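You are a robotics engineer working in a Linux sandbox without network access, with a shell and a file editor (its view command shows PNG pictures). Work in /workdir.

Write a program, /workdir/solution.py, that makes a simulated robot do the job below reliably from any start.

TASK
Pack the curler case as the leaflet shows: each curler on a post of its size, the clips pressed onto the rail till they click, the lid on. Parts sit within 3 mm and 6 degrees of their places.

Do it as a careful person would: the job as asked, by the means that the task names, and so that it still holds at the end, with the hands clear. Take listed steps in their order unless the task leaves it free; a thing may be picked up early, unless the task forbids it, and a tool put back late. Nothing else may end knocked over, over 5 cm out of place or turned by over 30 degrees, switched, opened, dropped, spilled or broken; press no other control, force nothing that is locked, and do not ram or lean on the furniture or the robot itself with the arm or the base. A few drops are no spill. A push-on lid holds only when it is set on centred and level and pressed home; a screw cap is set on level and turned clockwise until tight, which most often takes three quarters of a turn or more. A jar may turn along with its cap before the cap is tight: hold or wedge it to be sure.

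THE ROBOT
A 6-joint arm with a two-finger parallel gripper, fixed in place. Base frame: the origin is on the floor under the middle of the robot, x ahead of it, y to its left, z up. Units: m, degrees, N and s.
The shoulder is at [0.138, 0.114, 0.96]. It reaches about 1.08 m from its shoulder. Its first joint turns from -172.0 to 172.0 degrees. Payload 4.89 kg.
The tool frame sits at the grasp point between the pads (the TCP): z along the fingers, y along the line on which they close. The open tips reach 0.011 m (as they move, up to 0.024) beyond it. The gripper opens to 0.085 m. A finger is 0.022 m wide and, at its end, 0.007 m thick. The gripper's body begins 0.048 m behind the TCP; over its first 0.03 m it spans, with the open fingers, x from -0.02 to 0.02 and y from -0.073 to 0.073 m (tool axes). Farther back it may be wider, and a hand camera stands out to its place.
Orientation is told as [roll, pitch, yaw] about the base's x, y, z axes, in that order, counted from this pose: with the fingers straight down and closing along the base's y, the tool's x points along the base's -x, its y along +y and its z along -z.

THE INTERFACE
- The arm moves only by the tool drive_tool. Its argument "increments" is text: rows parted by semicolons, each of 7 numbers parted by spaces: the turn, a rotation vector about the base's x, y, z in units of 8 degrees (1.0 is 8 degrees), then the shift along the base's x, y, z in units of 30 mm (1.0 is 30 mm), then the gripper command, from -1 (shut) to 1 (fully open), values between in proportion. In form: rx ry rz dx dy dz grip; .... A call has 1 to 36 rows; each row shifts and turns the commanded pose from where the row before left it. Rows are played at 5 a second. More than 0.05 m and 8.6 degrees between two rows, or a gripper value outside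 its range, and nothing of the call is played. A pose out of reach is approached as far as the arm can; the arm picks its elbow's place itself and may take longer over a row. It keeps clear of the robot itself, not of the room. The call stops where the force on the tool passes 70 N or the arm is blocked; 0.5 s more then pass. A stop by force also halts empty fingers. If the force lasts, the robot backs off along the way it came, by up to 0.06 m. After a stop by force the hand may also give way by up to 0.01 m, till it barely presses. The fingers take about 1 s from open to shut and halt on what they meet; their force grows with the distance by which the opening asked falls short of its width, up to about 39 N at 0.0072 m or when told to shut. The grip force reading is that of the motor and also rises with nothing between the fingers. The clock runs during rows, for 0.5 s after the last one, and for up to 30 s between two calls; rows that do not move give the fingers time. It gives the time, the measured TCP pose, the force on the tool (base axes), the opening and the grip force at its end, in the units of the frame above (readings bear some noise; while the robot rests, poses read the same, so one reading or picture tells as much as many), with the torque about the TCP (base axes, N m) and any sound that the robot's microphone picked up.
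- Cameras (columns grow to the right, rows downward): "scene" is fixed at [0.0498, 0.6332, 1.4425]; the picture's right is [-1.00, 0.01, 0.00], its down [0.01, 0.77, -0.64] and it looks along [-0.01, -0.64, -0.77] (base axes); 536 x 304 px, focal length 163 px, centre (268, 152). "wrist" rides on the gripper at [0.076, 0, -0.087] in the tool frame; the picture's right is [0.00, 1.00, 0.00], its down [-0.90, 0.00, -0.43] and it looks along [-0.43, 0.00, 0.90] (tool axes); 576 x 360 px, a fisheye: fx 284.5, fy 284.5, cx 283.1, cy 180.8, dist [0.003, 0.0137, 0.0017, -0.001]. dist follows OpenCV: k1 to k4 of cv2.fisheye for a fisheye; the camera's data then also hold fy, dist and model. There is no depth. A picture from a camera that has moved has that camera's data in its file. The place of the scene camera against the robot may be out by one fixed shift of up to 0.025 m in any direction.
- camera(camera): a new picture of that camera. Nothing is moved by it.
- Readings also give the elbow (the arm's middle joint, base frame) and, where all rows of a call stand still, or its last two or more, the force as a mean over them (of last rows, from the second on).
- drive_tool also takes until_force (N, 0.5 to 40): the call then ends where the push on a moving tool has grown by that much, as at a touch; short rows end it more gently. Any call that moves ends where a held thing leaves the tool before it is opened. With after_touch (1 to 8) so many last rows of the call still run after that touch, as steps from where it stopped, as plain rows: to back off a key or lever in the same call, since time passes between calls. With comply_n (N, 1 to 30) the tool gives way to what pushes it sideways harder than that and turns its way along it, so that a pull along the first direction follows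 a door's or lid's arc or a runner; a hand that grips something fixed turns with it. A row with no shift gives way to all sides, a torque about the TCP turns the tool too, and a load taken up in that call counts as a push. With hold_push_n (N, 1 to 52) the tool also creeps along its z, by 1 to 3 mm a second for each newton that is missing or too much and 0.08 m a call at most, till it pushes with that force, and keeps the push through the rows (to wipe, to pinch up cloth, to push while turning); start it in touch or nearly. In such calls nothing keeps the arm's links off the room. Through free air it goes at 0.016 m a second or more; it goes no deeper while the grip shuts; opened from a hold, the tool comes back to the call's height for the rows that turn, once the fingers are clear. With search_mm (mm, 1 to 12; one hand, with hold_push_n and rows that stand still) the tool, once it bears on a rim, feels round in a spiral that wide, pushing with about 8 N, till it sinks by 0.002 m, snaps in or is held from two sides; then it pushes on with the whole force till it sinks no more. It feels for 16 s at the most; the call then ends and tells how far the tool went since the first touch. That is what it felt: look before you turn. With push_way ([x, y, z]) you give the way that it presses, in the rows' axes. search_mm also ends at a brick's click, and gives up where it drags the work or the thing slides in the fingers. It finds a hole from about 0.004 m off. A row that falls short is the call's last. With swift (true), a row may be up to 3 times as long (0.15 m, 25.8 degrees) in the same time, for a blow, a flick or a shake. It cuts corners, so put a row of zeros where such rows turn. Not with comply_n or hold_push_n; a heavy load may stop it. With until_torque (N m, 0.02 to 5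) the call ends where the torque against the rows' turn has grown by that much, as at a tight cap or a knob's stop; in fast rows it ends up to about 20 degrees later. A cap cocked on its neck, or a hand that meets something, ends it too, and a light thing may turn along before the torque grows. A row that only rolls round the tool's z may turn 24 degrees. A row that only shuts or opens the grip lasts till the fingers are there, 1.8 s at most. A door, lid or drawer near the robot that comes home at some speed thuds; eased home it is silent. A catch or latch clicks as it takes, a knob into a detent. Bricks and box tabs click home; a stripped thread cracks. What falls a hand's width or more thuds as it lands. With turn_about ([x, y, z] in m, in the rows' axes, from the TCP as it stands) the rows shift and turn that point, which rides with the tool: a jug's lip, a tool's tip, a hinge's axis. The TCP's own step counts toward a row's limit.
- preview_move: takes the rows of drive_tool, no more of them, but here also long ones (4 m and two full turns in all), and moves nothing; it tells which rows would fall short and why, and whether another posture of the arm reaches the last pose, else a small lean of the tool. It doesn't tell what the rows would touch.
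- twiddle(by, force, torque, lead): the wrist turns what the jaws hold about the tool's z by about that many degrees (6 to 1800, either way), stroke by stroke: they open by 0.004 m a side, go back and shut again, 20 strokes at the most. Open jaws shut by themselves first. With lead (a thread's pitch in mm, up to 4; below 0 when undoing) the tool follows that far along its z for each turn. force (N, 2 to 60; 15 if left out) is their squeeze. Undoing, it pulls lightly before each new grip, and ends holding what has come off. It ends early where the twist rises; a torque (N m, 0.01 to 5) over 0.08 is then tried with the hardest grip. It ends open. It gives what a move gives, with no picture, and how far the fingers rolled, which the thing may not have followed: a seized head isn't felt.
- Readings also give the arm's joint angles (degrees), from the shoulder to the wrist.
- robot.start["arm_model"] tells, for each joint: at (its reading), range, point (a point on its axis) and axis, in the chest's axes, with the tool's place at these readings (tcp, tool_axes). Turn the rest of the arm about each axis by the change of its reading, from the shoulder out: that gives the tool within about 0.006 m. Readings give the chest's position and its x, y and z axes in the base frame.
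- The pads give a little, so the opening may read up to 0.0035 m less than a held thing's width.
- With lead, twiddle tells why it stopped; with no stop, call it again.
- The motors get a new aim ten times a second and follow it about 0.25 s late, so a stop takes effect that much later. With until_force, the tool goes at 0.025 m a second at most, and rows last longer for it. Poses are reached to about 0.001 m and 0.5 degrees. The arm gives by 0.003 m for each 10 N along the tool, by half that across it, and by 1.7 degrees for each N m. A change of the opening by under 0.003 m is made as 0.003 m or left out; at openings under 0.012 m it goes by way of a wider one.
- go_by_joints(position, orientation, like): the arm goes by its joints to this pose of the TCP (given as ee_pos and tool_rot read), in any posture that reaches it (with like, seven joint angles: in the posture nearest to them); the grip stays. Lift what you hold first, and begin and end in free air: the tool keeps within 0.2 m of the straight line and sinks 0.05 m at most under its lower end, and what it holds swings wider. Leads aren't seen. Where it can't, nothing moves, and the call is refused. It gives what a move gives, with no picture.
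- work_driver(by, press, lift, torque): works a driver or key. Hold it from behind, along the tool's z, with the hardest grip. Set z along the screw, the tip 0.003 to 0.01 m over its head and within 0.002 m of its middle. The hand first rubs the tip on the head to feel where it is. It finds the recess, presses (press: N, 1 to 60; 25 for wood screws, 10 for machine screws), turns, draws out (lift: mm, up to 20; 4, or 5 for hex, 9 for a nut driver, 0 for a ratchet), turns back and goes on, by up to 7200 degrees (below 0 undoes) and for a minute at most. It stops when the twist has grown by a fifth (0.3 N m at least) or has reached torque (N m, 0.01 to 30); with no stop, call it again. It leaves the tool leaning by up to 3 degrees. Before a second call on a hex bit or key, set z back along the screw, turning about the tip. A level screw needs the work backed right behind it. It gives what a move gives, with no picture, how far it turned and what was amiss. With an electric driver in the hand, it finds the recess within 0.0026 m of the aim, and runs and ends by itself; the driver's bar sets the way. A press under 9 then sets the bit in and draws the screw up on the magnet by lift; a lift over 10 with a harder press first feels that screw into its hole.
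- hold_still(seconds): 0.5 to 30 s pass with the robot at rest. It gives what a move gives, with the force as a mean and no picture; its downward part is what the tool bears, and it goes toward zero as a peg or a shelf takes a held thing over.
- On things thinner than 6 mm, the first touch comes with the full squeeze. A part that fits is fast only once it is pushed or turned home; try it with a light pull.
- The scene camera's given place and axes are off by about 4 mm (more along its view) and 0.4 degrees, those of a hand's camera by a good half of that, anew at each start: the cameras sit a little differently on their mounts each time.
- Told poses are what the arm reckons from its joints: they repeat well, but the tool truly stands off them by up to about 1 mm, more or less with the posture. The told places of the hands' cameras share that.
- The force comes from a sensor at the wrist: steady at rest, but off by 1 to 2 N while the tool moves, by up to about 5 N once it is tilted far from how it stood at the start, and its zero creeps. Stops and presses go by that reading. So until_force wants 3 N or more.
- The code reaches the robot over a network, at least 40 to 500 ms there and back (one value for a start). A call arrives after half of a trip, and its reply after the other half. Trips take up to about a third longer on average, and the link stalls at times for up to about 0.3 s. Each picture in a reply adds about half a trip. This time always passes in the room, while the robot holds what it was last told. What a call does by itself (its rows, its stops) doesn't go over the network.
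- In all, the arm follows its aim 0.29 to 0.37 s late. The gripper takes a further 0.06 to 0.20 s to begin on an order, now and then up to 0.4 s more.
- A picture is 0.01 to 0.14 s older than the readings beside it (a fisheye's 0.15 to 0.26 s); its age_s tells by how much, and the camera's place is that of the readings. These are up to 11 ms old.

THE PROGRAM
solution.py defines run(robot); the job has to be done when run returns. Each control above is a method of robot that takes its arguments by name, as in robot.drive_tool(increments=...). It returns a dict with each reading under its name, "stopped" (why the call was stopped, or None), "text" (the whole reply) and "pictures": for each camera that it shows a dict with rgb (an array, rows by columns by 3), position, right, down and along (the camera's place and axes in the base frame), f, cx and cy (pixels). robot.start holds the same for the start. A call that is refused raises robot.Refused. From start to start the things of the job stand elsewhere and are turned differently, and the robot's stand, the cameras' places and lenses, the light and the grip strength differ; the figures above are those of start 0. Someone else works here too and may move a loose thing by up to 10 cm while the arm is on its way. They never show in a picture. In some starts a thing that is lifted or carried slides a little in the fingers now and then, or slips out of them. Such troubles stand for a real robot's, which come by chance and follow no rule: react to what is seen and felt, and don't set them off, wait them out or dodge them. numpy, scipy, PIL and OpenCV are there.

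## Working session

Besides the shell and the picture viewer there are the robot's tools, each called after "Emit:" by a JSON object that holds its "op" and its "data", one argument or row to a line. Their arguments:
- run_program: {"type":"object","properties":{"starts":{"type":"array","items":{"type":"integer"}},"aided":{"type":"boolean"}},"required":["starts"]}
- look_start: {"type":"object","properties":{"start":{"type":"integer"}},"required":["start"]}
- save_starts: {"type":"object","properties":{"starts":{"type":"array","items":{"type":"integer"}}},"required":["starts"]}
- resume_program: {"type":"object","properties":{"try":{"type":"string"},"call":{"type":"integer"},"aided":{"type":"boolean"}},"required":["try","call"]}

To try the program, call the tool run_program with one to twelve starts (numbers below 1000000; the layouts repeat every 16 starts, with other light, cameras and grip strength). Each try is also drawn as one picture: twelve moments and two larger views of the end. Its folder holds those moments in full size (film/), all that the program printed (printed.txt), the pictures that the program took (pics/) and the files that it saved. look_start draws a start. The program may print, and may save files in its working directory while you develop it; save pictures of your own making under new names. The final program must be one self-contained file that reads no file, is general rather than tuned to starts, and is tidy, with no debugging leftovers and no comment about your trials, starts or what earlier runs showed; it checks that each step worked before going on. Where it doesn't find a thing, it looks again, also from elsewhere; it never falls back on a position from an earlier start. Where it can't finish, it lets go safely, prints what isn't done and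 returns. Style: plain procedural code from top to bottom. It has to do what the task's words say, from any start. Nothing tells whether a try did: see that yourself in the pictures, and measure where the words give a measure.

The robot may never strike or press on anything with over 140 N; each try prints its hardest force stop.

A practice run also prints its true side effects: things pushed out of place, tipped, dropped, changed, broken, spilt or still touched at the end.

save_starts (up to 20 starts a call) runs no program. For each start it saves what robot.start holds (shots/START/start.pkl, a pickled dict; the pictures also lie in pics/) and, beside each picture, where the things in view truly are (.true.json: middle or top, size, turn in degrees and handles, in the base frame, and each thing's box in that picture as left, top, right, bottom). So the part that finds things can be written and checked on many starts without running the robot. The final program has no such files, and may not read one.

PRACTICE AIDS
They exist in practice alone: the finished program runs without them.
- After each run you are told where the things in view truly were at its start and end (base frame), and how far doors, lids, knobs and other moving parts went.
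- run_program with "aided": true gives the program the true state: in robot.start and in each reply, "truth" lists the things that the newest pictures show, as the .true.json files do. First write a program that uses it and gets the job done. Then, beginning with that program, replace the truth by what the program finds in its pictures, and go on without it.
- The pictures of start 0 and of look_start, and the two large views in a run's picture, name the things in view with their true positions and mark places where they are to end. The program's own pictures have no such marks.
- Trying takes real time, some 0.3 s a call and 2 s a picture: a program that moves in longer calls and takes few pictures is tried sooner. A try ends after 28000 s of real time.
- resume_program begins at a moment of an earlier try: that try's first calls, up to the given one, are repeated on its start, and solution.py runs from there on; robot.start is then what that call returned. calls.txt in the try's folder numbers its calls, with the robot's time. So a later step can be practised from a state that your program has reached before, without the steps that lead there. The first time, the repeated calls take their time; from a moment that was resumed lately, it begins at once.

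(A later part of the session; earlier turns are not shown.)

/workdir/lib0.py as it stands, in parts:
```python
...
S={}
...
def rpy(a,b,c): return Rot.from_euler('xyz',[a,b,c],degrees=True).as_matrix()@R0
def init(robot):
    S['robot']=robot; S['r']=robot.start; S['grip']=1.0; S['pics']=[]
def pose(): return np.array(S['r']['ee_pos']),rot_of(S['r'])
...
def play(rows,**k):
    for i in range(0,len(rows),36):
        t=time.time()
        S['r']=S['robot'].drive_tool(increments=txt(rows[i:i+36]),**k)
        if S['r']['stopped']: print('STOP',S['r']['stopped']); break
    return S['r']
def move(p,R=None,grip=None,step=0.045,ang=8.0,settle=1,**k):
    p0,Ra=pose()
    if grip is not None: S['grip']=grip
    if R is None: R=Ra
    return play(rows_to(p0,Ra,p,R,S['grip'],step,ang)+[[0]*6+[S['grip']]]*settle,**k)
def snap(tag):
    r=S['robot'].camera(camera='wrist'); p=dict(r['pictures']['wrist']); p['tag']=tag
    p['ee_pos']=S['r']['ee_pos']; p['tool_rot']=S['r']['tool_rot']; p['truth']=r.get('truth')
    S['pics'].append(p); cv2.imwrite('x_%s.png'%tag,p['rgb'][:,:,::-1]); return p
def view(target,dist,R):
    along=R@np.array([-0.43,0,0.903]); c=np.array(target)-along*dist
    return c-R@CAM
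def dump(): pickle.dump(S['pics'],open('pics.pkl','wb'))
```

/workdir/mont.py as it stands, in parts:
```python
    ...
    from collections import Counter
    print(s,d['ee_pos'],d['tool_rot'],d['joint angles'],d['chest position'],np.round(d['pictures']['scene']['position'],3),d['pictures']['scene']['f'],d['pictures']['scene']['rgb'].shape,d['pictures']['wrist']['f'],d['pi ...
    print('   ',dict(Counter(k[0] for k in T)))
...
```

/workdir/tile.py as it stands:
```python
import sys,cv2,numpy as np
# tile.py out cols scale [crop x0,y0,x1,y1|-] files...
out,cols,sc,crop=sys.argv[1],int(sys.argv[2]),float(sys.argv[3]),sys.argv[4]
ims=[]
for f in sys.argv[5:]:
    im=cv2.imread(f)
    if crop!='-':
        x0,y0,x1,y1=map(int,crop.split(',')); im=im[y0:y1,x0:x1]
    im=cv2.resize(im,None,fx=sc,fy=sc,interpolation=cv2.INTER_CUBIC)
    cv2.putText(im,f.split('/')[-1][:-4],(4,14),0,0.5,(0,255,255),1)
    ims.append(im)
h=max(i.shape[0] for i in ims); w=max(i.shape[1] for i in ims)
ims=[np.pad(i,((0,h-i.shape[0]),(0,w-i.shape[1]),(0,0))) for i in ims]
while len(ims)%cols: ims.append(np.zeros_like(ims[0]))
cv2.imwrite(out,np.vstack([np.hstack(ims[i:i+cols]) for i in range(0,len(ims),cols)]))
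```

View /workdir/v/a.png

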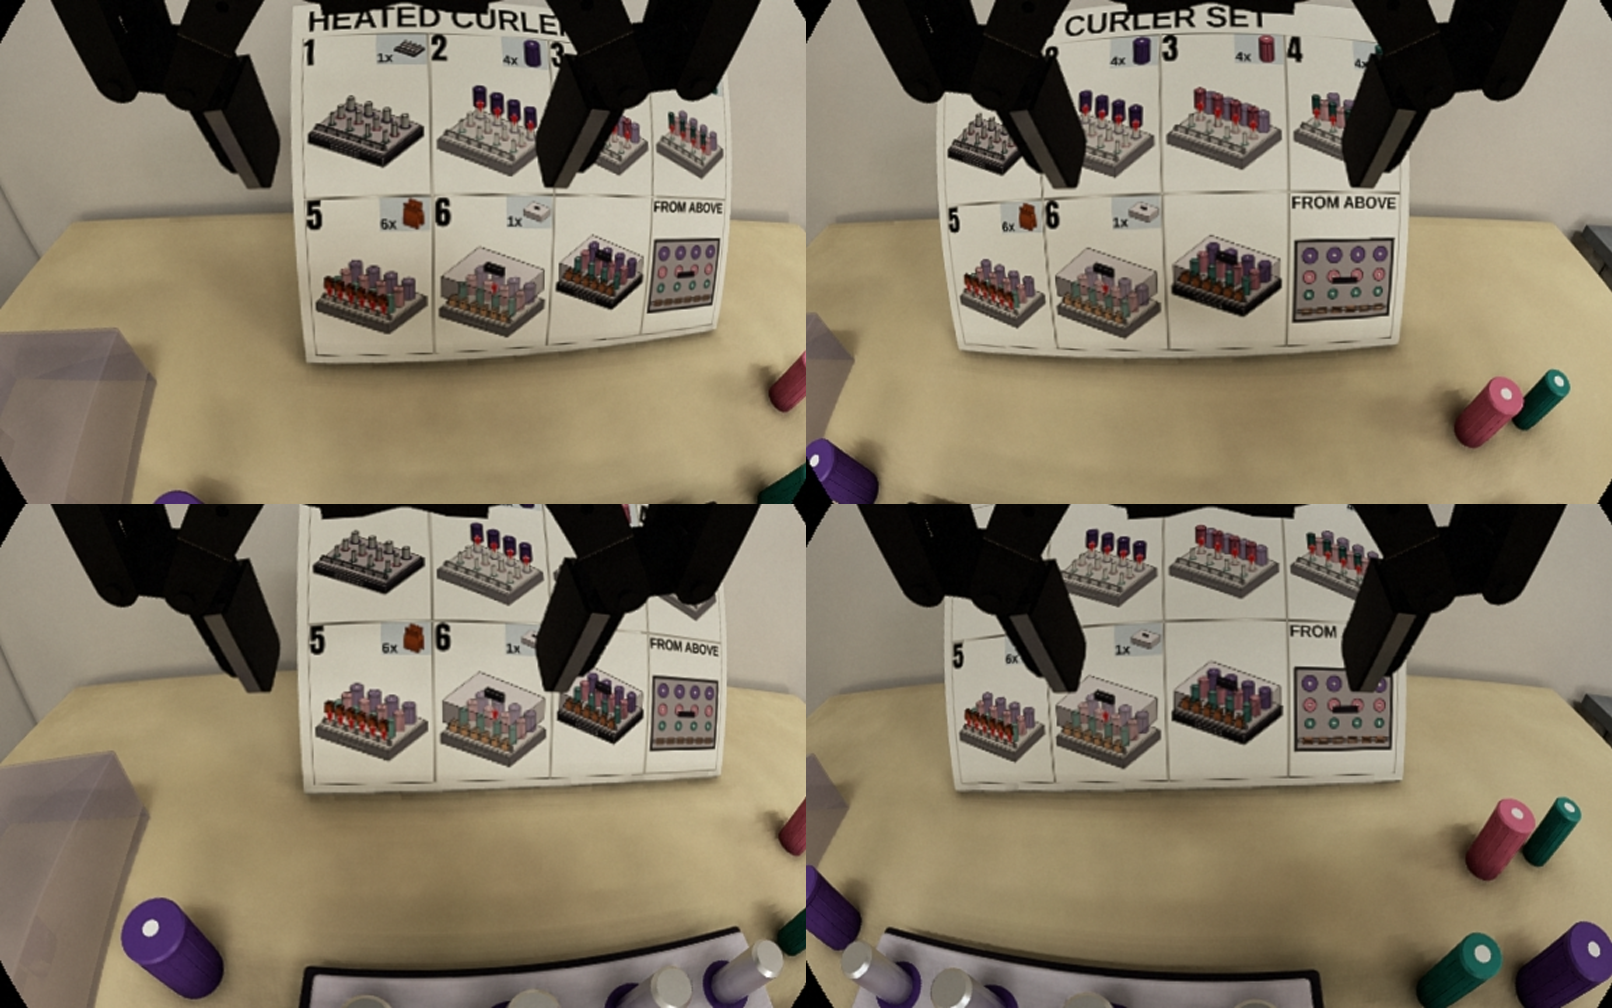

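View /workdir/v/b.png

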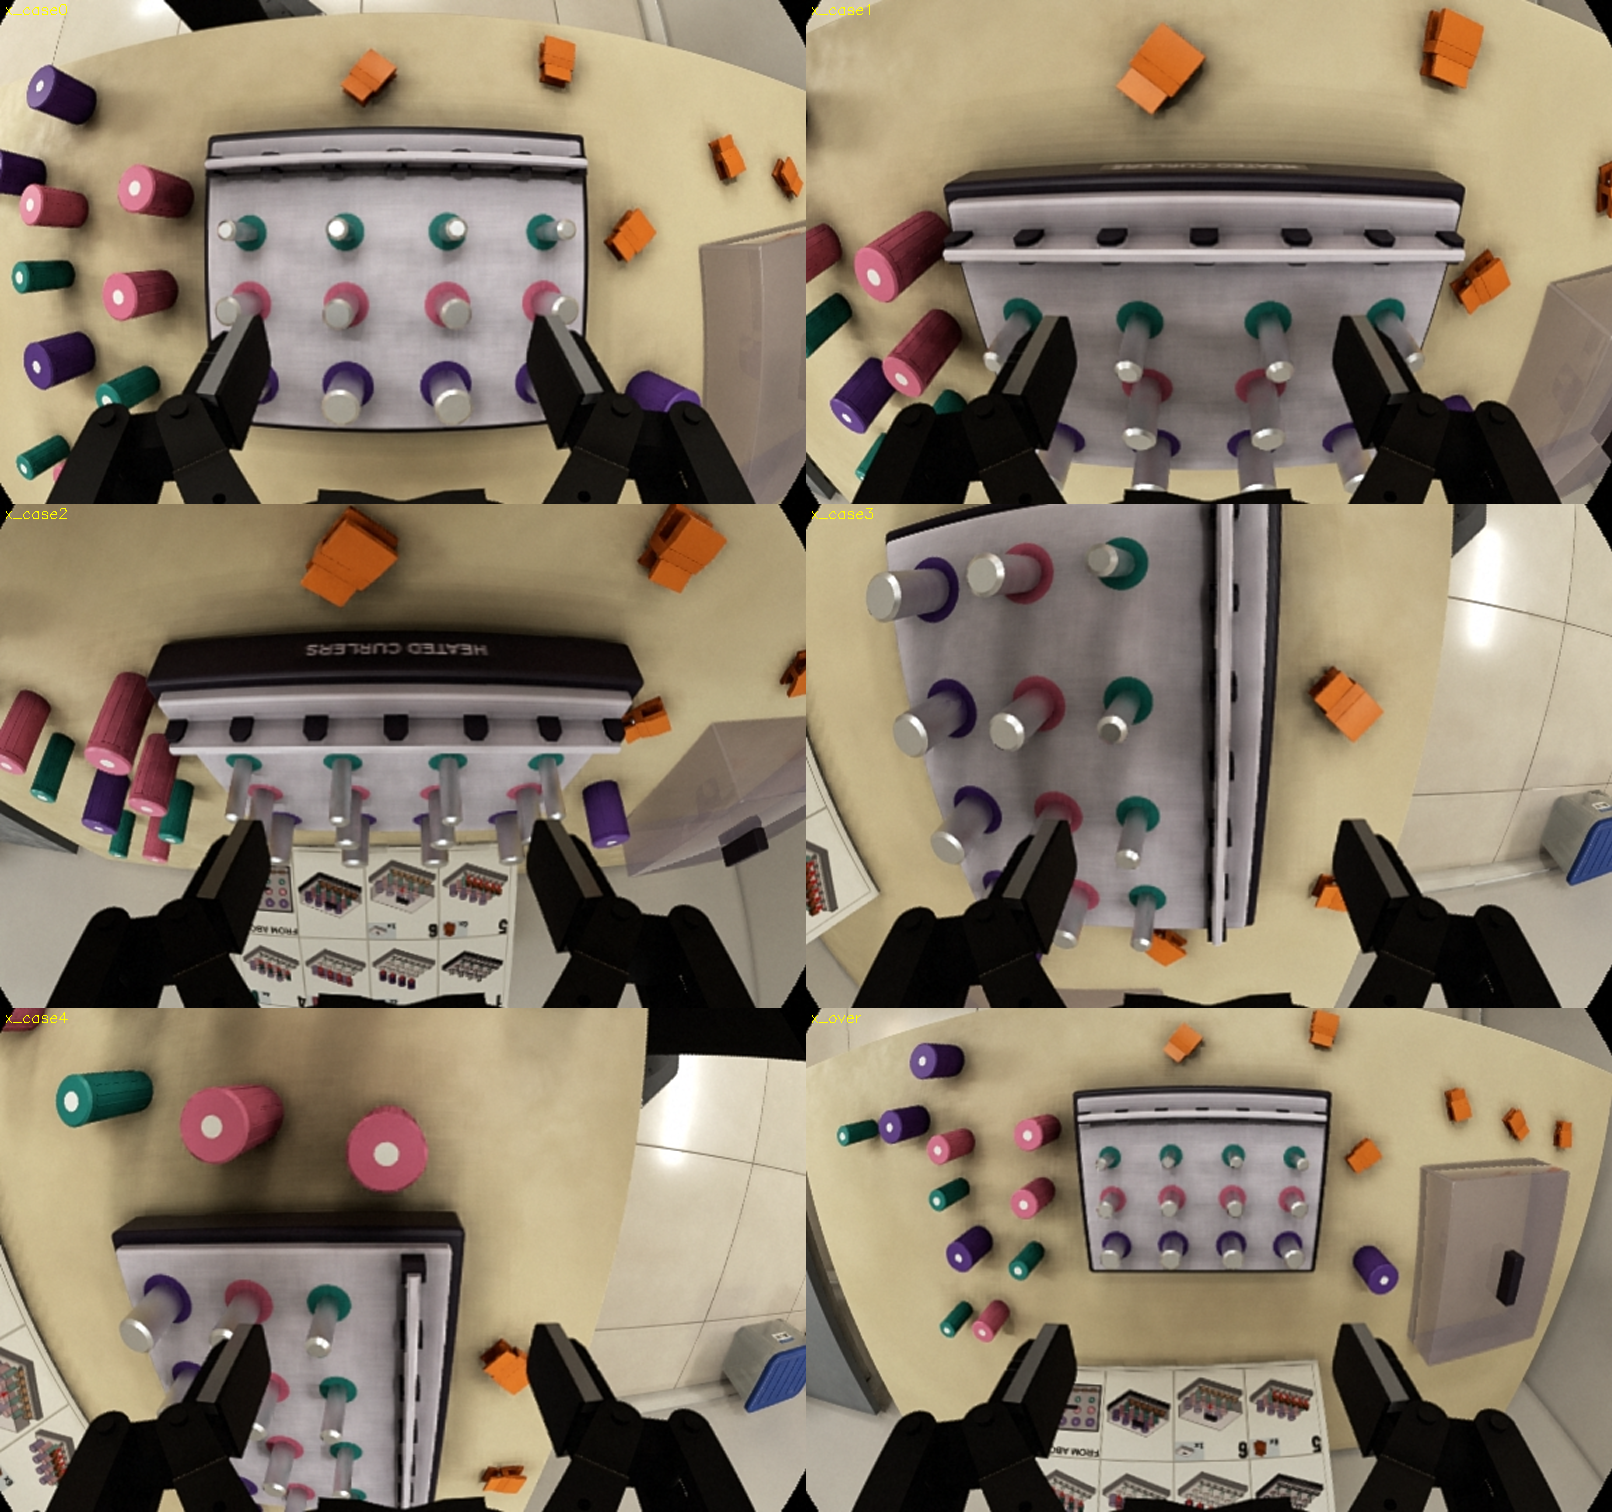

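View /workdir/v/c.png

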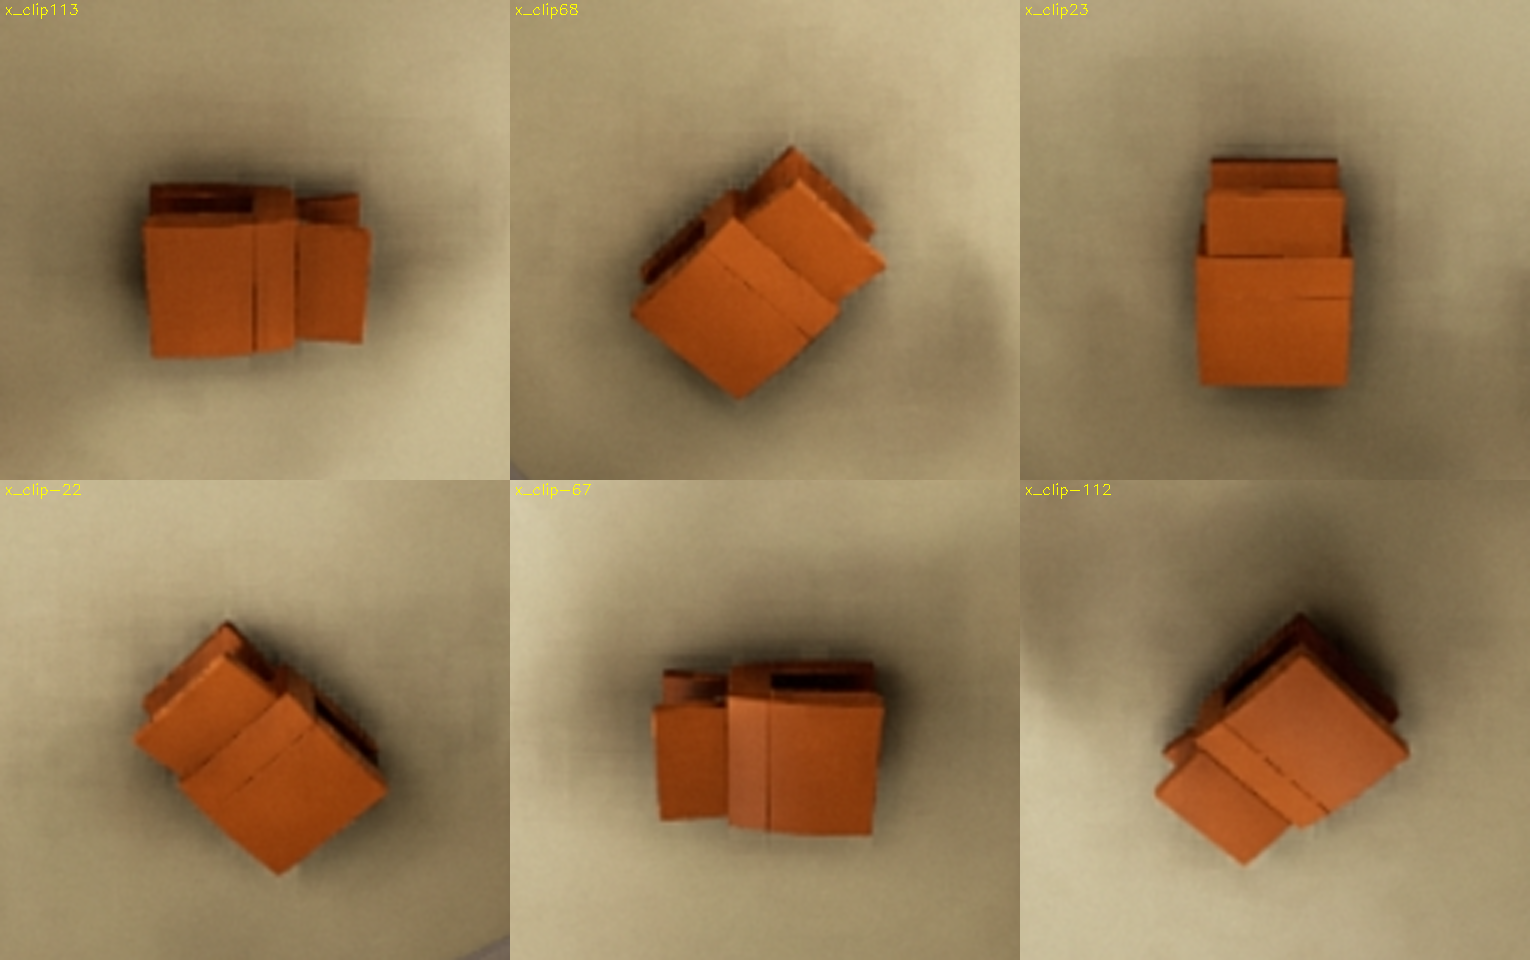

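```bash
cd /workdir; cat > vis0.py <<'E'
import numpy as np, cv2, pickle
from scipy.spatial.transform import Rotation as Rot
from scipy.optimize import least_squares
def campose(p,cal=np.zeros(6)):
    A=np.array([p['right'],p['down'],p['along']]).T
    U,_,V=np.linalg.svd(A); A=U@V
    return np.array(p['position'])+A@cal[:3], A@Rot.from_rotvec(cal[3:]).as_matrix()
def proj(p,X,cal=np.zeros(6)):
    c,A=campose(p,cal); v=(np.asarray(X,float)-c)@A
    if 'dist' not in p: return np.stack([p['cx']+p['f']*v[...,0]/v[...,2],p['cy']+p['f']*v[...,1]/v[...,2]],-1)
    r=np.hypot(v[...,0],v[...,1])+1e-12; t=np.arctan2(r,v[...,2]); k=p['dist']; t2=t*t
    td=t*(1+t2*(k[0]+t2*(k[1]+t2*(k[2]+t2*k[3]))))
    return np.stack([p['cx']+p['f']*td*v[...,0]/r,p['cy']+p['fy']*td*v[...,1]/r],-1)
def rays(p,uv,cal=np.zeros(6)):
    c,A=campose(p,cal); uv=np.asarray(uv,float)
    x=(uv[...,0]-p['cx'])/p['f']; y=(uv[...,1]-p['cy'])/p.get('fy',p['f'])
    if 'dist' not in p: v=np.stack([x,y,np.ones_like(x)],-1)
    else:
        td=np.hypot(x,y)+1e-12; t=td.copy(); k=p['dist']
        for _ in range(6):
            t2=t*t; t=td/(1+t2*(k[0]+t2*(k[1]+t2*(k[2]+t2*k[3]))))
        v=np.stack([np.sin(t)*x/td,np.sin(t)*y/td,np.cos(t)],-1)
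    return c,v@A.T
def onplane(p,uv,z,cal=np.zeros(6)):
    c,d=rays(p,uv,cal); return c+d*((z-c[2])/d[...,2])[...,None]
def ortho(p,o,ex,ey,w,h,res,cal=np.zeros(6)):
    xs=(np.arange(int(w/res))+.5)*res-w/2; ys=(np.arange(int(h/res))+.5)*res-h/2
    X=np.array(o)+xs[None,:,None]*np.array(ex)+ys[:,None,None]*np.array(ey)
    uv=proj(p,X,cal).astype(np.float32)
    return cv2.remap(p['rgb'],uv[...,0],uv[...,1],cv2.INTER_CUBIC)
def grid(im,w,h,res,step=0.01):
    im=im.copy(); ov=im.copy()
    for i in range(-40,41):
        x=int(round((i*step+w/2)/res-.5)); y=int(round((i*step+h/2)/res-.5))
        col=(255,255,0) if i%5==0 else (0,255,255)
        cv2.line(ov,(x,0),(x,im.shape[0]),col,1); cv2.line(ov,(0,y),(im.shape[1],y),col,1)
    im=cv2.addWeighted(im,.7,ov,.3,0)
    for i in range(-40,41,2):
        x=int(round((i*step+w/2)/res)); y=int(round((i*step+h/2)/res))
        cv2.putText(im,'%d'%round(i*step*1000),(x-8,10),0,.35,(255,0,0),1); cv2.putText(im,'%d'%round(i*step*1000),(0,y+3),0,.35,(255,0,0),1)
    return im
def dotfit(p,uv,rad):
    im=p['rgb'].astype(float).min(2); x,y=np.round(uv).astype(int); r=int(rad*1.7+1)
    if x-r<0 or y-r<0 or x+r>=im.shape[1] or y+r>=im.shape[0]: return None
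    yy,xx=np.mgrid[y-r:y+r+1,x-r:x+r+1]; P=im[y-r:y+r+1,x-r:x+r+1]; c=np.array(uv,float)
    for _ in range(5):
        m=np.hypot(xx-c[0],yy-c[1])<rad*1.5
        lo,hi=np.percentile(P[m],25),P[m].max()
        if hi-lo<40: return None
        w=np.clip((P-lo)/(hi-lo)-.3,0,.4)*m; c=np.array([(w*xx).sum(),(w*yy).sum()])/w.sum()
    return c
E
cat > t1.py <<'E'
from vis0 import *
import json
P=pickle.load(open('runs/003_start3/pics.pkl','rb'))
T=json.load(open('shots/3/pics/000_scene.true.json'))['things']
C=np.array([t['centre'][:2]+[0.8] for t in T if t['name'].endswith('curler')])
obs=[]
for i,p in enumerate(P):
    for j,X in enumerate(C):
        uv=proj(p,X); d=np.linalg.norm(X-p['position'])
        if np.dot(X-p['position'],p['along'])/d<0.55: continue
        c=dotfit(p,uv,0.005*284/d+1)
        if c is not None and np.linalg.norm(c-uv)<8: obs.append((i,j,c))
def res(x):
    X=C+np.c_[x[6:6+24].reshape(-1,2),np.full(12,x[30])]
    return np.r_[np.concatenate([proj(P[i],X[j],x[:6])-c for i,j,c in obs]),x[6:30]*100]
s=least_squares(res,np.zeros(31),loss='cauchy',f_scale=.4,x_scale=1e-3)
print(len(obs),s.x[:3]*1000,np.degrees(s.x[3:6]),s.x[30]*1000); print(np.round(s.x[6:30].reshape(-1,2)*1000,1))
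r=res(s.x)[:-24].reshape(-1,2)
for (i,j,c),e in zip(obs,r): print(P[i]['tag'],j,np.round(e,2))
np.save('cal3.npy',s.x[:6])
E
python3 t1.py
```

```text
43 [-0.90381402  0.44776901 -2.01438981] [0.13333097 0.23825537 0.15124349] 0.9608519807424031
[[ 1.9  1.5]
 [ 1.   0.4]
 [ 1.4  2.1]
 [ 0.3  1.7]
 [ 1.1  1.1]
 [ 0.8  0.6]
 [ 1.4  1.2]
 [ 1.4  1.2]
 [ 1.7 -4.6]
 [-0.2 -4.2]
 [ 1.  -2.2]
 [ 0.2  1.3]]
over 0 [-0.06  0.21]
over 1 [0.11 0.14]
over 2 [-0.04 -0.01]
over 3 [0.03 0.38]
over 4 [-0.03  0.04]
over 5 [-0.    0.73]
over 6 [0.03 0.36]
over 7 [0.12 0.05]
over 8 [-0.19 -0.4 ]
over 9 [ 0.06 -0.01]
over 10 [ 0.13 -0.04]
over 11 [-0.01  0.25]
leaf0 1 [0.08 0.34]
leaf0 5 [-0.16  0.07]
leaf0 8 [0.52 0.07]
leaf0 11 [-0.13 -0.46]
leaf2 5 [-0.77 -0.3 ]
leaf2 8 [-0.07 -0.17]
leaf3 1 [ 0.   -0.38]
leaf4 5 [0.36 2.38]
leaf4 8 [0.69 0.93]
leaf4 11 [-0.39  1.88]
case0 0 [ 0.02 -0.18]
case0 3 [-0.25 -0.08]
case0 4 [-0.23 -0.61]
case0 6 [-0.04 -0.2 ]
case0 7 [ 0.05 -0.7 ]
case0 10 [1.22 0.19]
case0 11 [1.84 0.39]
case1 3 [ 3.22 -1.64]
case1 4 [0.17 0.69]
case1 7 [ 0.15 -0.  ]
case2 1 [-0.49 -0.62]
case2 3 [ 0.91 -0.33]
case2 4 [0.03 0.64]
case2 5 [ 0.06 -0.12]
case2 7 [-0.12  0.16]
case2 8 [-1.31 -1.09]
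case2 10 [-0.31 -1.2 ]
case2 11 [-2.09 -2.34]
case4 4 [ 0.08 -0.02]
case4 7 [-0.04 -0.09]
case4 11 [0.1  0.19]
```

```bash
cd /workdir; cat > e2.py <<'E'
def probe(x,y,z0,zmin,tag,R=None):
    if R is None: R=rpy(0,0,0)
    p,_=pose()
    move([p[0],p[1],max(p[2],0.9)]); move([x,y,0.9],R); move([x,y,z0],R,settle=3)
    f0=S['r']['ft_force']
    r=move([x,y,zmin],R,step=0.002,until_force=3,settle=0)
    r=play([[0]*6+[S['grip']]]*3)
    print(tag,r['ee_pos'],np.round(np.array(r['ft_force'])-f0,1),r['finger_gap'])
    move([x,y,0.9])
def run(robot):
    init(robot)
    move([0.55,0.25,1.05],rpy(0,0,0),settle=0)
    for k in range(4): snap('settle%d'%k); S['r']=robot.hold_still(seconds=0.5)
    for i,(yaw,pit,d) in enumerate([(0,0,.4),(60,0,.4),(120,0,.4),(180,0,.4),(180,20,.3),(90,20,.3),(0,20,.3),(-70,20,.3),(-70,0,.25),(0,0,.25)]):
        R=rpy(0,pit,yaw); move(view([0.55,0.14,0.8],d,R),R,settle=4); snap('cal%d'%i)
    for i,(yaw,pit,d) in enumerate([(0,25,.30),(0,0,.25),(0,-25,.25),(45,-10,.25),(90,-10,.27),(135,-10,.27),(180,-10,.25),(180,25,.25),(90,25,.3),(0,0,.3),(-80,-10,.27)]):
        R=rpy(0,pit,yaw); move(view([0.56,0.4,0.8],d,R),R,settle=4); snap('case%d'%i)
    for i,(yaw,pit,d) in enumerate([(-60,0,.30),(0,25,.30),(0,0,.25),(45,-10,.25),(90,-10,.27),(135,-10,.27),(180,-10,.25),(180,25,.25),(90,25,.3)]):
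        R=rpy(0,pit,yaw); move(view([0.668,0.793,0.82],d,R),R,settle=4); snap('lid%d'%i)
    move([0.6,0.5,1.0],rpy(0,0,0))
    for g in (1,0,-0.3,-0.6,-1):
        S['grip']=g; probe(0.76,0.35,0.785,0.73,'table g=%s'%g)
        snap('fing%s'%g)
    probe(0.58,0.4,0.83,0.77,'deck')
    probe(0.498,0.42,0.84,0.79,'rail',rpy(0,0,0))
    probe(0.668,0.793,0.875,0.83,'handle')
    probe(0.668,0.74,0.86,0.80,'lid top')
    probe(0.683,0.616,0.835,0.80,'curler top')
    dump()
E
cat lib0.py e2.py > solution.py
```

```text
(no output)
```

Emit:
{"op": "run_program", "data": {
  "starts": [3]
}}

```text
start 3: the program ran to its end; ended at 199 s after 137 calls; force stops 0; side effects: none; picture: runs/004_start3/film.png
truly, at the start (base frame, m): curler case middle [0.58, 0.4, 0.781], turned -90.0 degrees; large curler middle [0.415, 0.095, 0.77], turned 90.0 degrees; large curler middle [0.683, 0.616, 0.77], turned 118.0 degrees; large curler middle [0.482, 0.032, 0.77], turned -127.0 degrees; large curler middle [0.653, 0.101, 0.77], turned -128.0 degrees; medium curler middle [0.589, 0.206, 0.77], turned 68.0 degrees; medium curler middle [0.763, 0.105, 0.77], turned 31.0 degrees; medium curler middle [0.519, 0.103, 0.77], turned 149.0 degrees; medium curler middle [0.514, 0.221, 0.77], turned 163.0 degrees; small curler middle [0.764, 0.043, 0.77], turned -83.0 degrees; small curler middle [0.48, -0.06, 0.77], turned -98.0 degrees; small curler middle [0.579, 0.087, 0.77], turned -131.0 degrees; small curler middle [0.67, 0.183, 0.77], turned -101.0 degrees; curler case lid middle [0.668, 0.793, 0.791], turned 9.0 degrees; curler clip middle [0.469, 0.712, 0.748], turned -67.0 degrees; curler clip middle [0.478, 0.922, 0.748], turned -82.0 degrees
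truly, at the end (base frame, m): curler case middle [0.58, 0.4, 0.781], turned -90.0 degrees; large curler middle [0.683, 0.616, 0.77], turned 118.0 degrees; large curler middle [0.653, 0.101, 0.77], turned -128.0 degrees; medium curler middle [0.589, 0.206, 0.77], turned 68.0 degrees; medium curler middle [0.763, 0.105, 0.77], turned 31.0 degrees; medium curler middle [0.519, 0.103, 0.77], turned 149.0 degrees; medium curler middle [0.514, 0.221, 0.77], turned 163.0 degrees; small curler middle [0.764, 0.043, 0.77], turned -83.0 degrees; small curler middle [0.579, 0.087, 0.77], turned -131.0 degrees; small curler middle [0.67, 0.183, 0.77], turned -101.0 degrees; curler case lid middle [0.722, 0.767, 0.791], turned 10.0 degrees; curler clip middle [0.469, 0.712, 0.748], turned -67.0 degrees; curler clip middle [0.478, 0.922, 0.748], turned -82.0 degrees; curler clip middle [0.547, 0.587, 0.748], turned 43.0 degrees; curler clip middle [0.405, 0.53, 0.748], turned 80.0 degrees; curler clip middle [0.48, 0.819, 0.748], turned 138.0 degrees
STOP stopped in row 19: the force on the tool changed by as much as was asked; the commanded pose now lies on the row's line, as far along as the tool got
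table g=1 [0.76, 0.35, 0.7509] [0.  0.3 0. ] 0.0852
STOP stopped in row 14: the force on the tool changed by as much as was asked; the commanded pose now lies on the row's line, as far along as the tool got
table g=0 [0.7603, 0.3499, 0.7622] [-0.7  0.4  0.1] 0.0428
STOP stopped in row 13: the force on the tool changed by as much as was asked; the commanded pose now lies on the row's line, as far along as the tool got
table g=-0.3 [0.7599, 0.35, 0.7638] [0.1 0.  0.1] 0.03
STOP stopped in row 13: the force on the tool changed by as much as was asked; the commanded pose now lies on the row's line, as far along as the tool got
table g=-0.6 [0.7598, 0.3498, 0.7643] [ 0.4 -0.1 -0.4] 0.0168
STOP stopped in row 13: the force on the tool changed by as much as was asked; the commanded pose now lies on the row's line, as far along as the tool got
table g=-1 [0.7592, 0.3504, 0.7638] [ 0.2 -0.4  0.3] 0.0
STOP stopped in row 15: the force on the tool changed by as much as was asked; the commanded pose now lies on the row's line, as far along as the tool got
deck [0.5806, 0.4, 0.806] [-0.3  0.2 -0.1] 0.0
STOP stopped in row 11: the force on the tool changed by as much as was asked; the commanded pose now lies on the row's line, as far along as the tool got
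rail [0.4983, 0.4202, 0.8241] [-0.6  0.4  0. ] 0.0
handle [0.6302, 0.7139, 0.8905] [0.4 0.2 0. ] 0.0
lid top [0.6375, 0.7174, 0.8713] [0.1 0.1 0.6] 0.0
STOP stopped in row 9: the force on the tool changed by as much as was asked; the commanded pose now lies on the row's line, as far along as the tool got
curler top [0.6828, 0.6162, 0.8239] [ 0.1 -0.3  1.2] 0.0
```

```bash
cd /workdir; sed -i 's/003_start3/004_start3/; s/^for i,p in enumerate(P):/for i,p in enumerate(P):\n    if p["tag"][:3] in ("lid","fin"): continue/; s/^for (i,j,c),e in zip.*/for i in range(len(P)):\n    e=np.array([e for (k,j,c),e in zip(obs,r) if k==i])\n    if len(e): print(P[i]["tag"],len(e),np.round(np.median(e,0),2),np.round(np.median(np.abs(e),0),2),P[i]["age_s"],P[i]["position"])/' t1.py; python3 t1.py; python3 -c "
import pickle,numpy as np
for s in range(16):
    d=pickle.load(open(f'shots/{s}/start.pkl','rb')); m=d['arm_model']; print(s,m['point'][0],m['point'][1],m['range'])
"; d=runs/004_start3;  python3 tile.py v/a.png 3 1 - $d/x_case[0-9].png $d/x_case10.png $d/x_lid*.png $d/x_fing-0.3.png
```

```text
226 [-0.71822564 -0.89945354 -1.72812196] [-0.07533562  0.18640031  0.03955959] 0.20292050074702042
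[[ 1.9  0.4]
 [ 0.7 -0.1]
 [ 1.9  0.5]
 [ 0.8  0.4]
 [ 1.5  0.4]
 [ 1.5 -0.2]
 [ 1.4 -0. ]
 [ 1.7  0.5]
 [ 1.5 -0.2]
 [ 1.3 -0. ]
 [ 0.9  0.6]
 [ 1.   0.4]]
settle0 11 [-0.24  0.06] [0.3  0.12] 0.248 [0.4759 0.2508 1.1362]
settle1 11 [ 0.04 -0.09] [0.05 0.09] 0.238 [0.476  0.2503 1.1363]
settle2 11 [-0.   -0.11] [0.04 0.12] 0.237 [0.476  0.2503 1.1362]
settle3 11 [-0.01 -0.11] [0.04 0.12] 0.236 [0.476  0.2503 1.1362]
cal0 12 [0.18 0.19] [0.18 0.22] 0.249 [0.38   0.1404 1.1606]
cal1 11 [0.11 0.27] [0.13 0.27] 0.232 [ 0.4658 -0.0085  1.1615]
cal2 11 [0.1  0.14] [0.1  0.14] 0.229 [ 0.637  -0.0081  1.1612]
cal3 12 [0.14 0.17] [0.19 0.21] 0.248 [0.7204 0.1318 1.1601]
cal4 11 [ 0.04 -0.07] [0.06 0.09] 0.227 [0.6749 0.1363 1.141 ]
cal5 10 [-0.08 -0.12] [0.1  0.12] 0.232 [0.5512 0.1118 1.0985]
cal6 11 [-0.01  0.08] [0.03 0.1 ] 0.237 [0.5226 0.1402 1.0985]
cal7 10 [0.01 0.18] [0.13 0.21] 0.233 [0.5424 0.1666 1.0975]
cal8 8 [ 0.05 -0.1 ] [0.08 0.1 ] 0.243 [0.5147 0.2407 1.0257]
cal9 11 [-0.02  0.02] [0.06 0.07] 0.249 [0.4439 0.1393 1.025 ]
case0 10 [ 0.04 -0.09] [0.09 0.12] 0.233 [0.5586 0.4    1.0993]
case1 8 [-0.03  0.04] [0.17 0.18] 0.232 [0.455  0.4004 1.0263]
case2 9 [-0.11 -0.35] [0.34 0.35] 0.242 [0.3696 0.4003 0.9589]
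case3 3 [ 0.24 -0.08] [0.32 0.24] 0.24 [0.4587 0.2979 1.0031]
case4 1 [0.2  0.46] [0.2  0.46] 0.248 [0.5618 0.2447 1.0187]
case5 3 [-0.15 -0.41] [0.15 0.41] 0.256 [0.6719 0.2895 1.0197]
case6 8 [-0.26 -0.01] [0.26 0.13] 0.23 [0.707  0.3998 1.0024]
case7 10 [-0.17 -0.12] [0.17 0.22] 0.239 [0.5627 0.4012 1.0498]
case8 2 [-0.04 -0.31] [0.04 0.31] 0.243 [0.5601 0.3983 1.099 ]
case9 11 [0.01 0.12] [0.06 0.23] 0.248 [0.4334 0.4003 1.07  ]
case10 10 [ 0.04 -0.29] [0.14 0.29] 0.253 [0.5348 0.5533 1.0195]
0 [0.06, 0.0, 0.0] [0.1381, 0.1138, 0.0] [[-170.0, 170.0], [-95.0, 112.0], [0.0, 0.0], [2.0, 164.0], [-66.0, 273.0], [-170.0, 170.0], [-175.0, 175.0]]
1 [0.06, 0.0, 0.0] [0.1973, 0.0141, 0.0] [[-170.0, 170.0], [-95.0, 112.0], [0.0, 0.0], [2.0, 164.0], [-66.0, 273.0], [-170.0, 170.0], [-175.0, 175.0]]
2 [0.06, 0.0, 0.0] [-0.024, 0.1095, 0.0] [[-170.0, 170.0], [-95.0, 112.0], [0.0, 0.0], [2.0, 164.0], [-66.0, 273.0], [-170.0, 170.0], [-175.0, 175.0]]
3 [0.06, 0.0, 0.0] [0.1039, 0.1308, 0.0] [[-170.0, 170.0], [-95.0, 112.0], [0.0, 0.0], [2.0, 164.0], [-66.0, 273.0], [-170.0, 170.0], [-175.0, 175.0]]
4 [0.06, 0.0, 0.0] [0.1221, 0.1232, 0.0] [[-170.0, 170.0], [-95.0, 112.0], [0.0, 0.0], [2.0, 164.0], [-66.0, 273.0], [-170.0, 170.0], [-175.0, 175.0]]
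5 [0.06, 0.0, 0.0] [0.0579, 0.138, 0.0] [[-170.0, 170.0], [-95.0, 112.0], [0.0, 0.0], [2.0, 164.0], [-66.0, 273.0], [-170.0, 170.0], [-175.0, 175.0]]
6 [0.06, 0.0, 0.0] [-0.0609, 0.0666, 0.0] [[-170.0, 170.0], [-95.0, 112.0], [0.0, 0.0], [2.0, 164.0], [-66.0, 273.0], [-170.0, 170.0], [-175.0, 175.0]]
7 [0.06, 0.0, 0.0] [0.107, 0.1298, 0.0] [[-170.0, 170.0], [-95.0, 112.0], [0.0, 0.0], [2.0, 164.0], [-66.0, 273.0], [-170.0, 170.0], [-175.0, 175.0]]
8 [0.06, 0.0, 0.0] [0.1198, 0.1244, 0.0] [[-170.0, 170.0], [-95.0, 112.0], [0.0, 0.0], [2.0, 164.0], [-66.0, 273.0], [-170.0, 170.0], [-175.0, 175.0]]
9 [0.06, 0.0, 0.0] [-0.0147, 0.116, 0.0] [[-170.0, 170.0], [-95.0, 112.0], [0.0, 0.0], [2.0, 164.0], [-66.0, 273.0], [-170.0, 170.0], [-175.0, 175.0]]
10 [0.06, 0.0, 0.0] [0.1255, 0.1214, 0.0] [[-170.0, 170.0], [-95.0, 112.0], [0.0, 0.0], [2.0, 164.0], [-66.0, 273.0], [-170.0, 170.0], [-175.0, 175.0]]
11 [0.06, 0.0, 0.0] [-0.0539, 0.0779, 0.0] [[-170.0, 170.0], [-95.0, 112.0], [0.0, 0.0], [2.0, 164.0], [-66.0, 273.0], [-170.0, 170.0], [-175.0, 175.0]]
12 [0.06, 0.0, 0.0] [0.1215, 0.1235, 0.0] [[-170.0, 170.0], [-95.0, 112.0], [0.0, 0.0], [2.0, 164.0], [-66.0, 273.0], [-170.0, 170.0], [-175.0, 175.0]]
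13 [0.06, 0.0, 0.0] [0.0917, 0.1343, 0.0] [[-170.0, 170.0], [-95.0, 112.0], [0.0, 0.0], [2.0, 164.0], [-66.0, 273.0], [-170.0, 170.0], [-175.0, 175.0]]
14 [0.06, 0.0, 0.0] [0.0011, 0.1248, 0.0] [[-170.0, 170.0], [-95.0, 112.0], [0.0, 0.0], [2.0, 164.0], [-66.0, 273.0], [-170.0, 170.0], [-175.0, 175.0]]
15 [0.06, 0.0, 0.0] [-0.0133, 0.1169, 0.0] [[-170.0, 170.0], [-95.0, 112.0], [0.0, 0.0], [2.0, 164.0], [-66.0, 273.0], [-170.0, 170.0], [-175.0, 175.0]]
```

View /workdir/v/a.png

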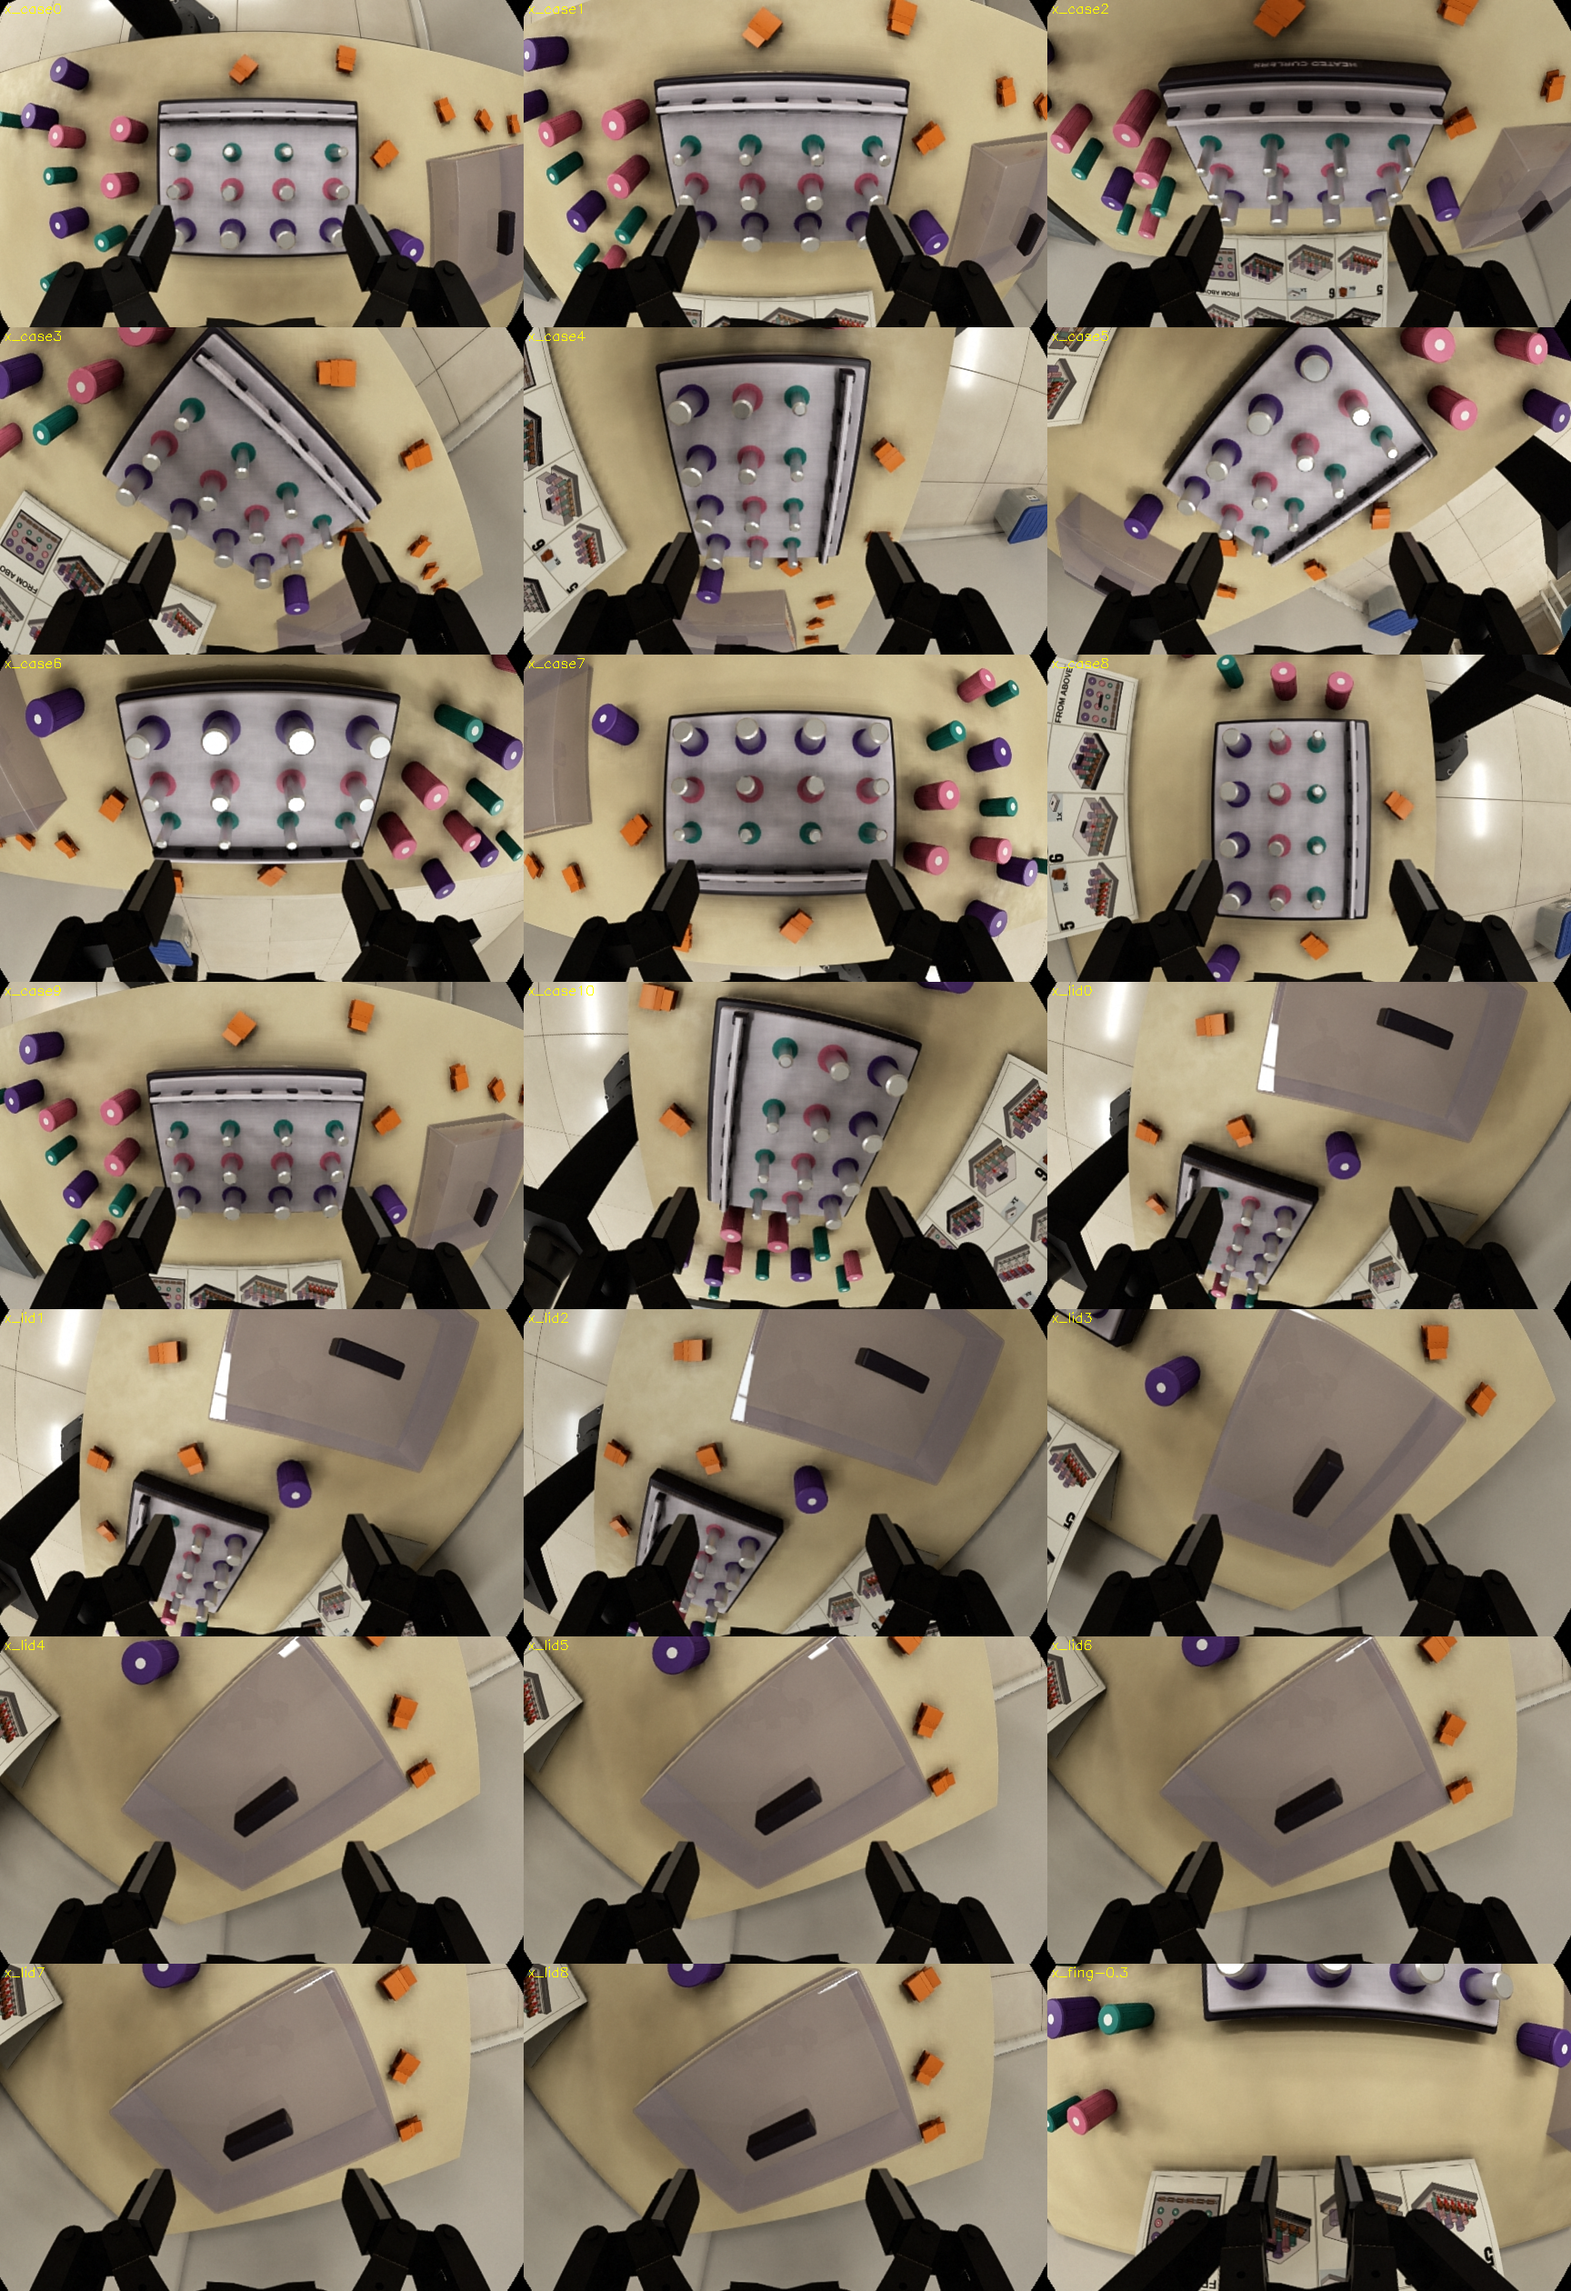

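```bash
cd /workdir; cat > t2.py <<'E'
from vis0 import *
P={p['tag']:p for p in pickle.load(open('runs/004_start3/pics.pkl','rb'))}
cal=np.load('cal3.npy')
ex,ey=np.array([0,-1.,0]),np.array([1.,0,0]); o=np.array([0.5813,0.4002,0])
def O(tag,z): return grid(ortho(P[tag],o+[0,0,z],ex,-ey,0.30,0.24,0.0003,cal),0.30,0.24,0.0003)
cv2.imwrite('v/a.png',np.vstack([np.hstack([O('case0',0.782),O('case7',0.782)]),np.hstack([O('case8',0.800),O('case7',0.822)])])[:,:,::-1])
P3={p['tag']:p for p in pickle.load(open('runs/003_start3/pics.pkl','rb'))}
def F(p,y): return grid(ortho(p,o+ey*y+[0,0,0.79],ex,[0,0,-1],0.30,0.11,0.00018,cal),0.30,0.11,0.00018)
cv2.imwrite('v/b.png',np.vstack([F(P3['case2'],-0.106),F(P3['case2'],-0.086),F(P['case2'],-0.086)])[:,:,::-1])
E
python3 t2.py
```

```text
(no output)
```

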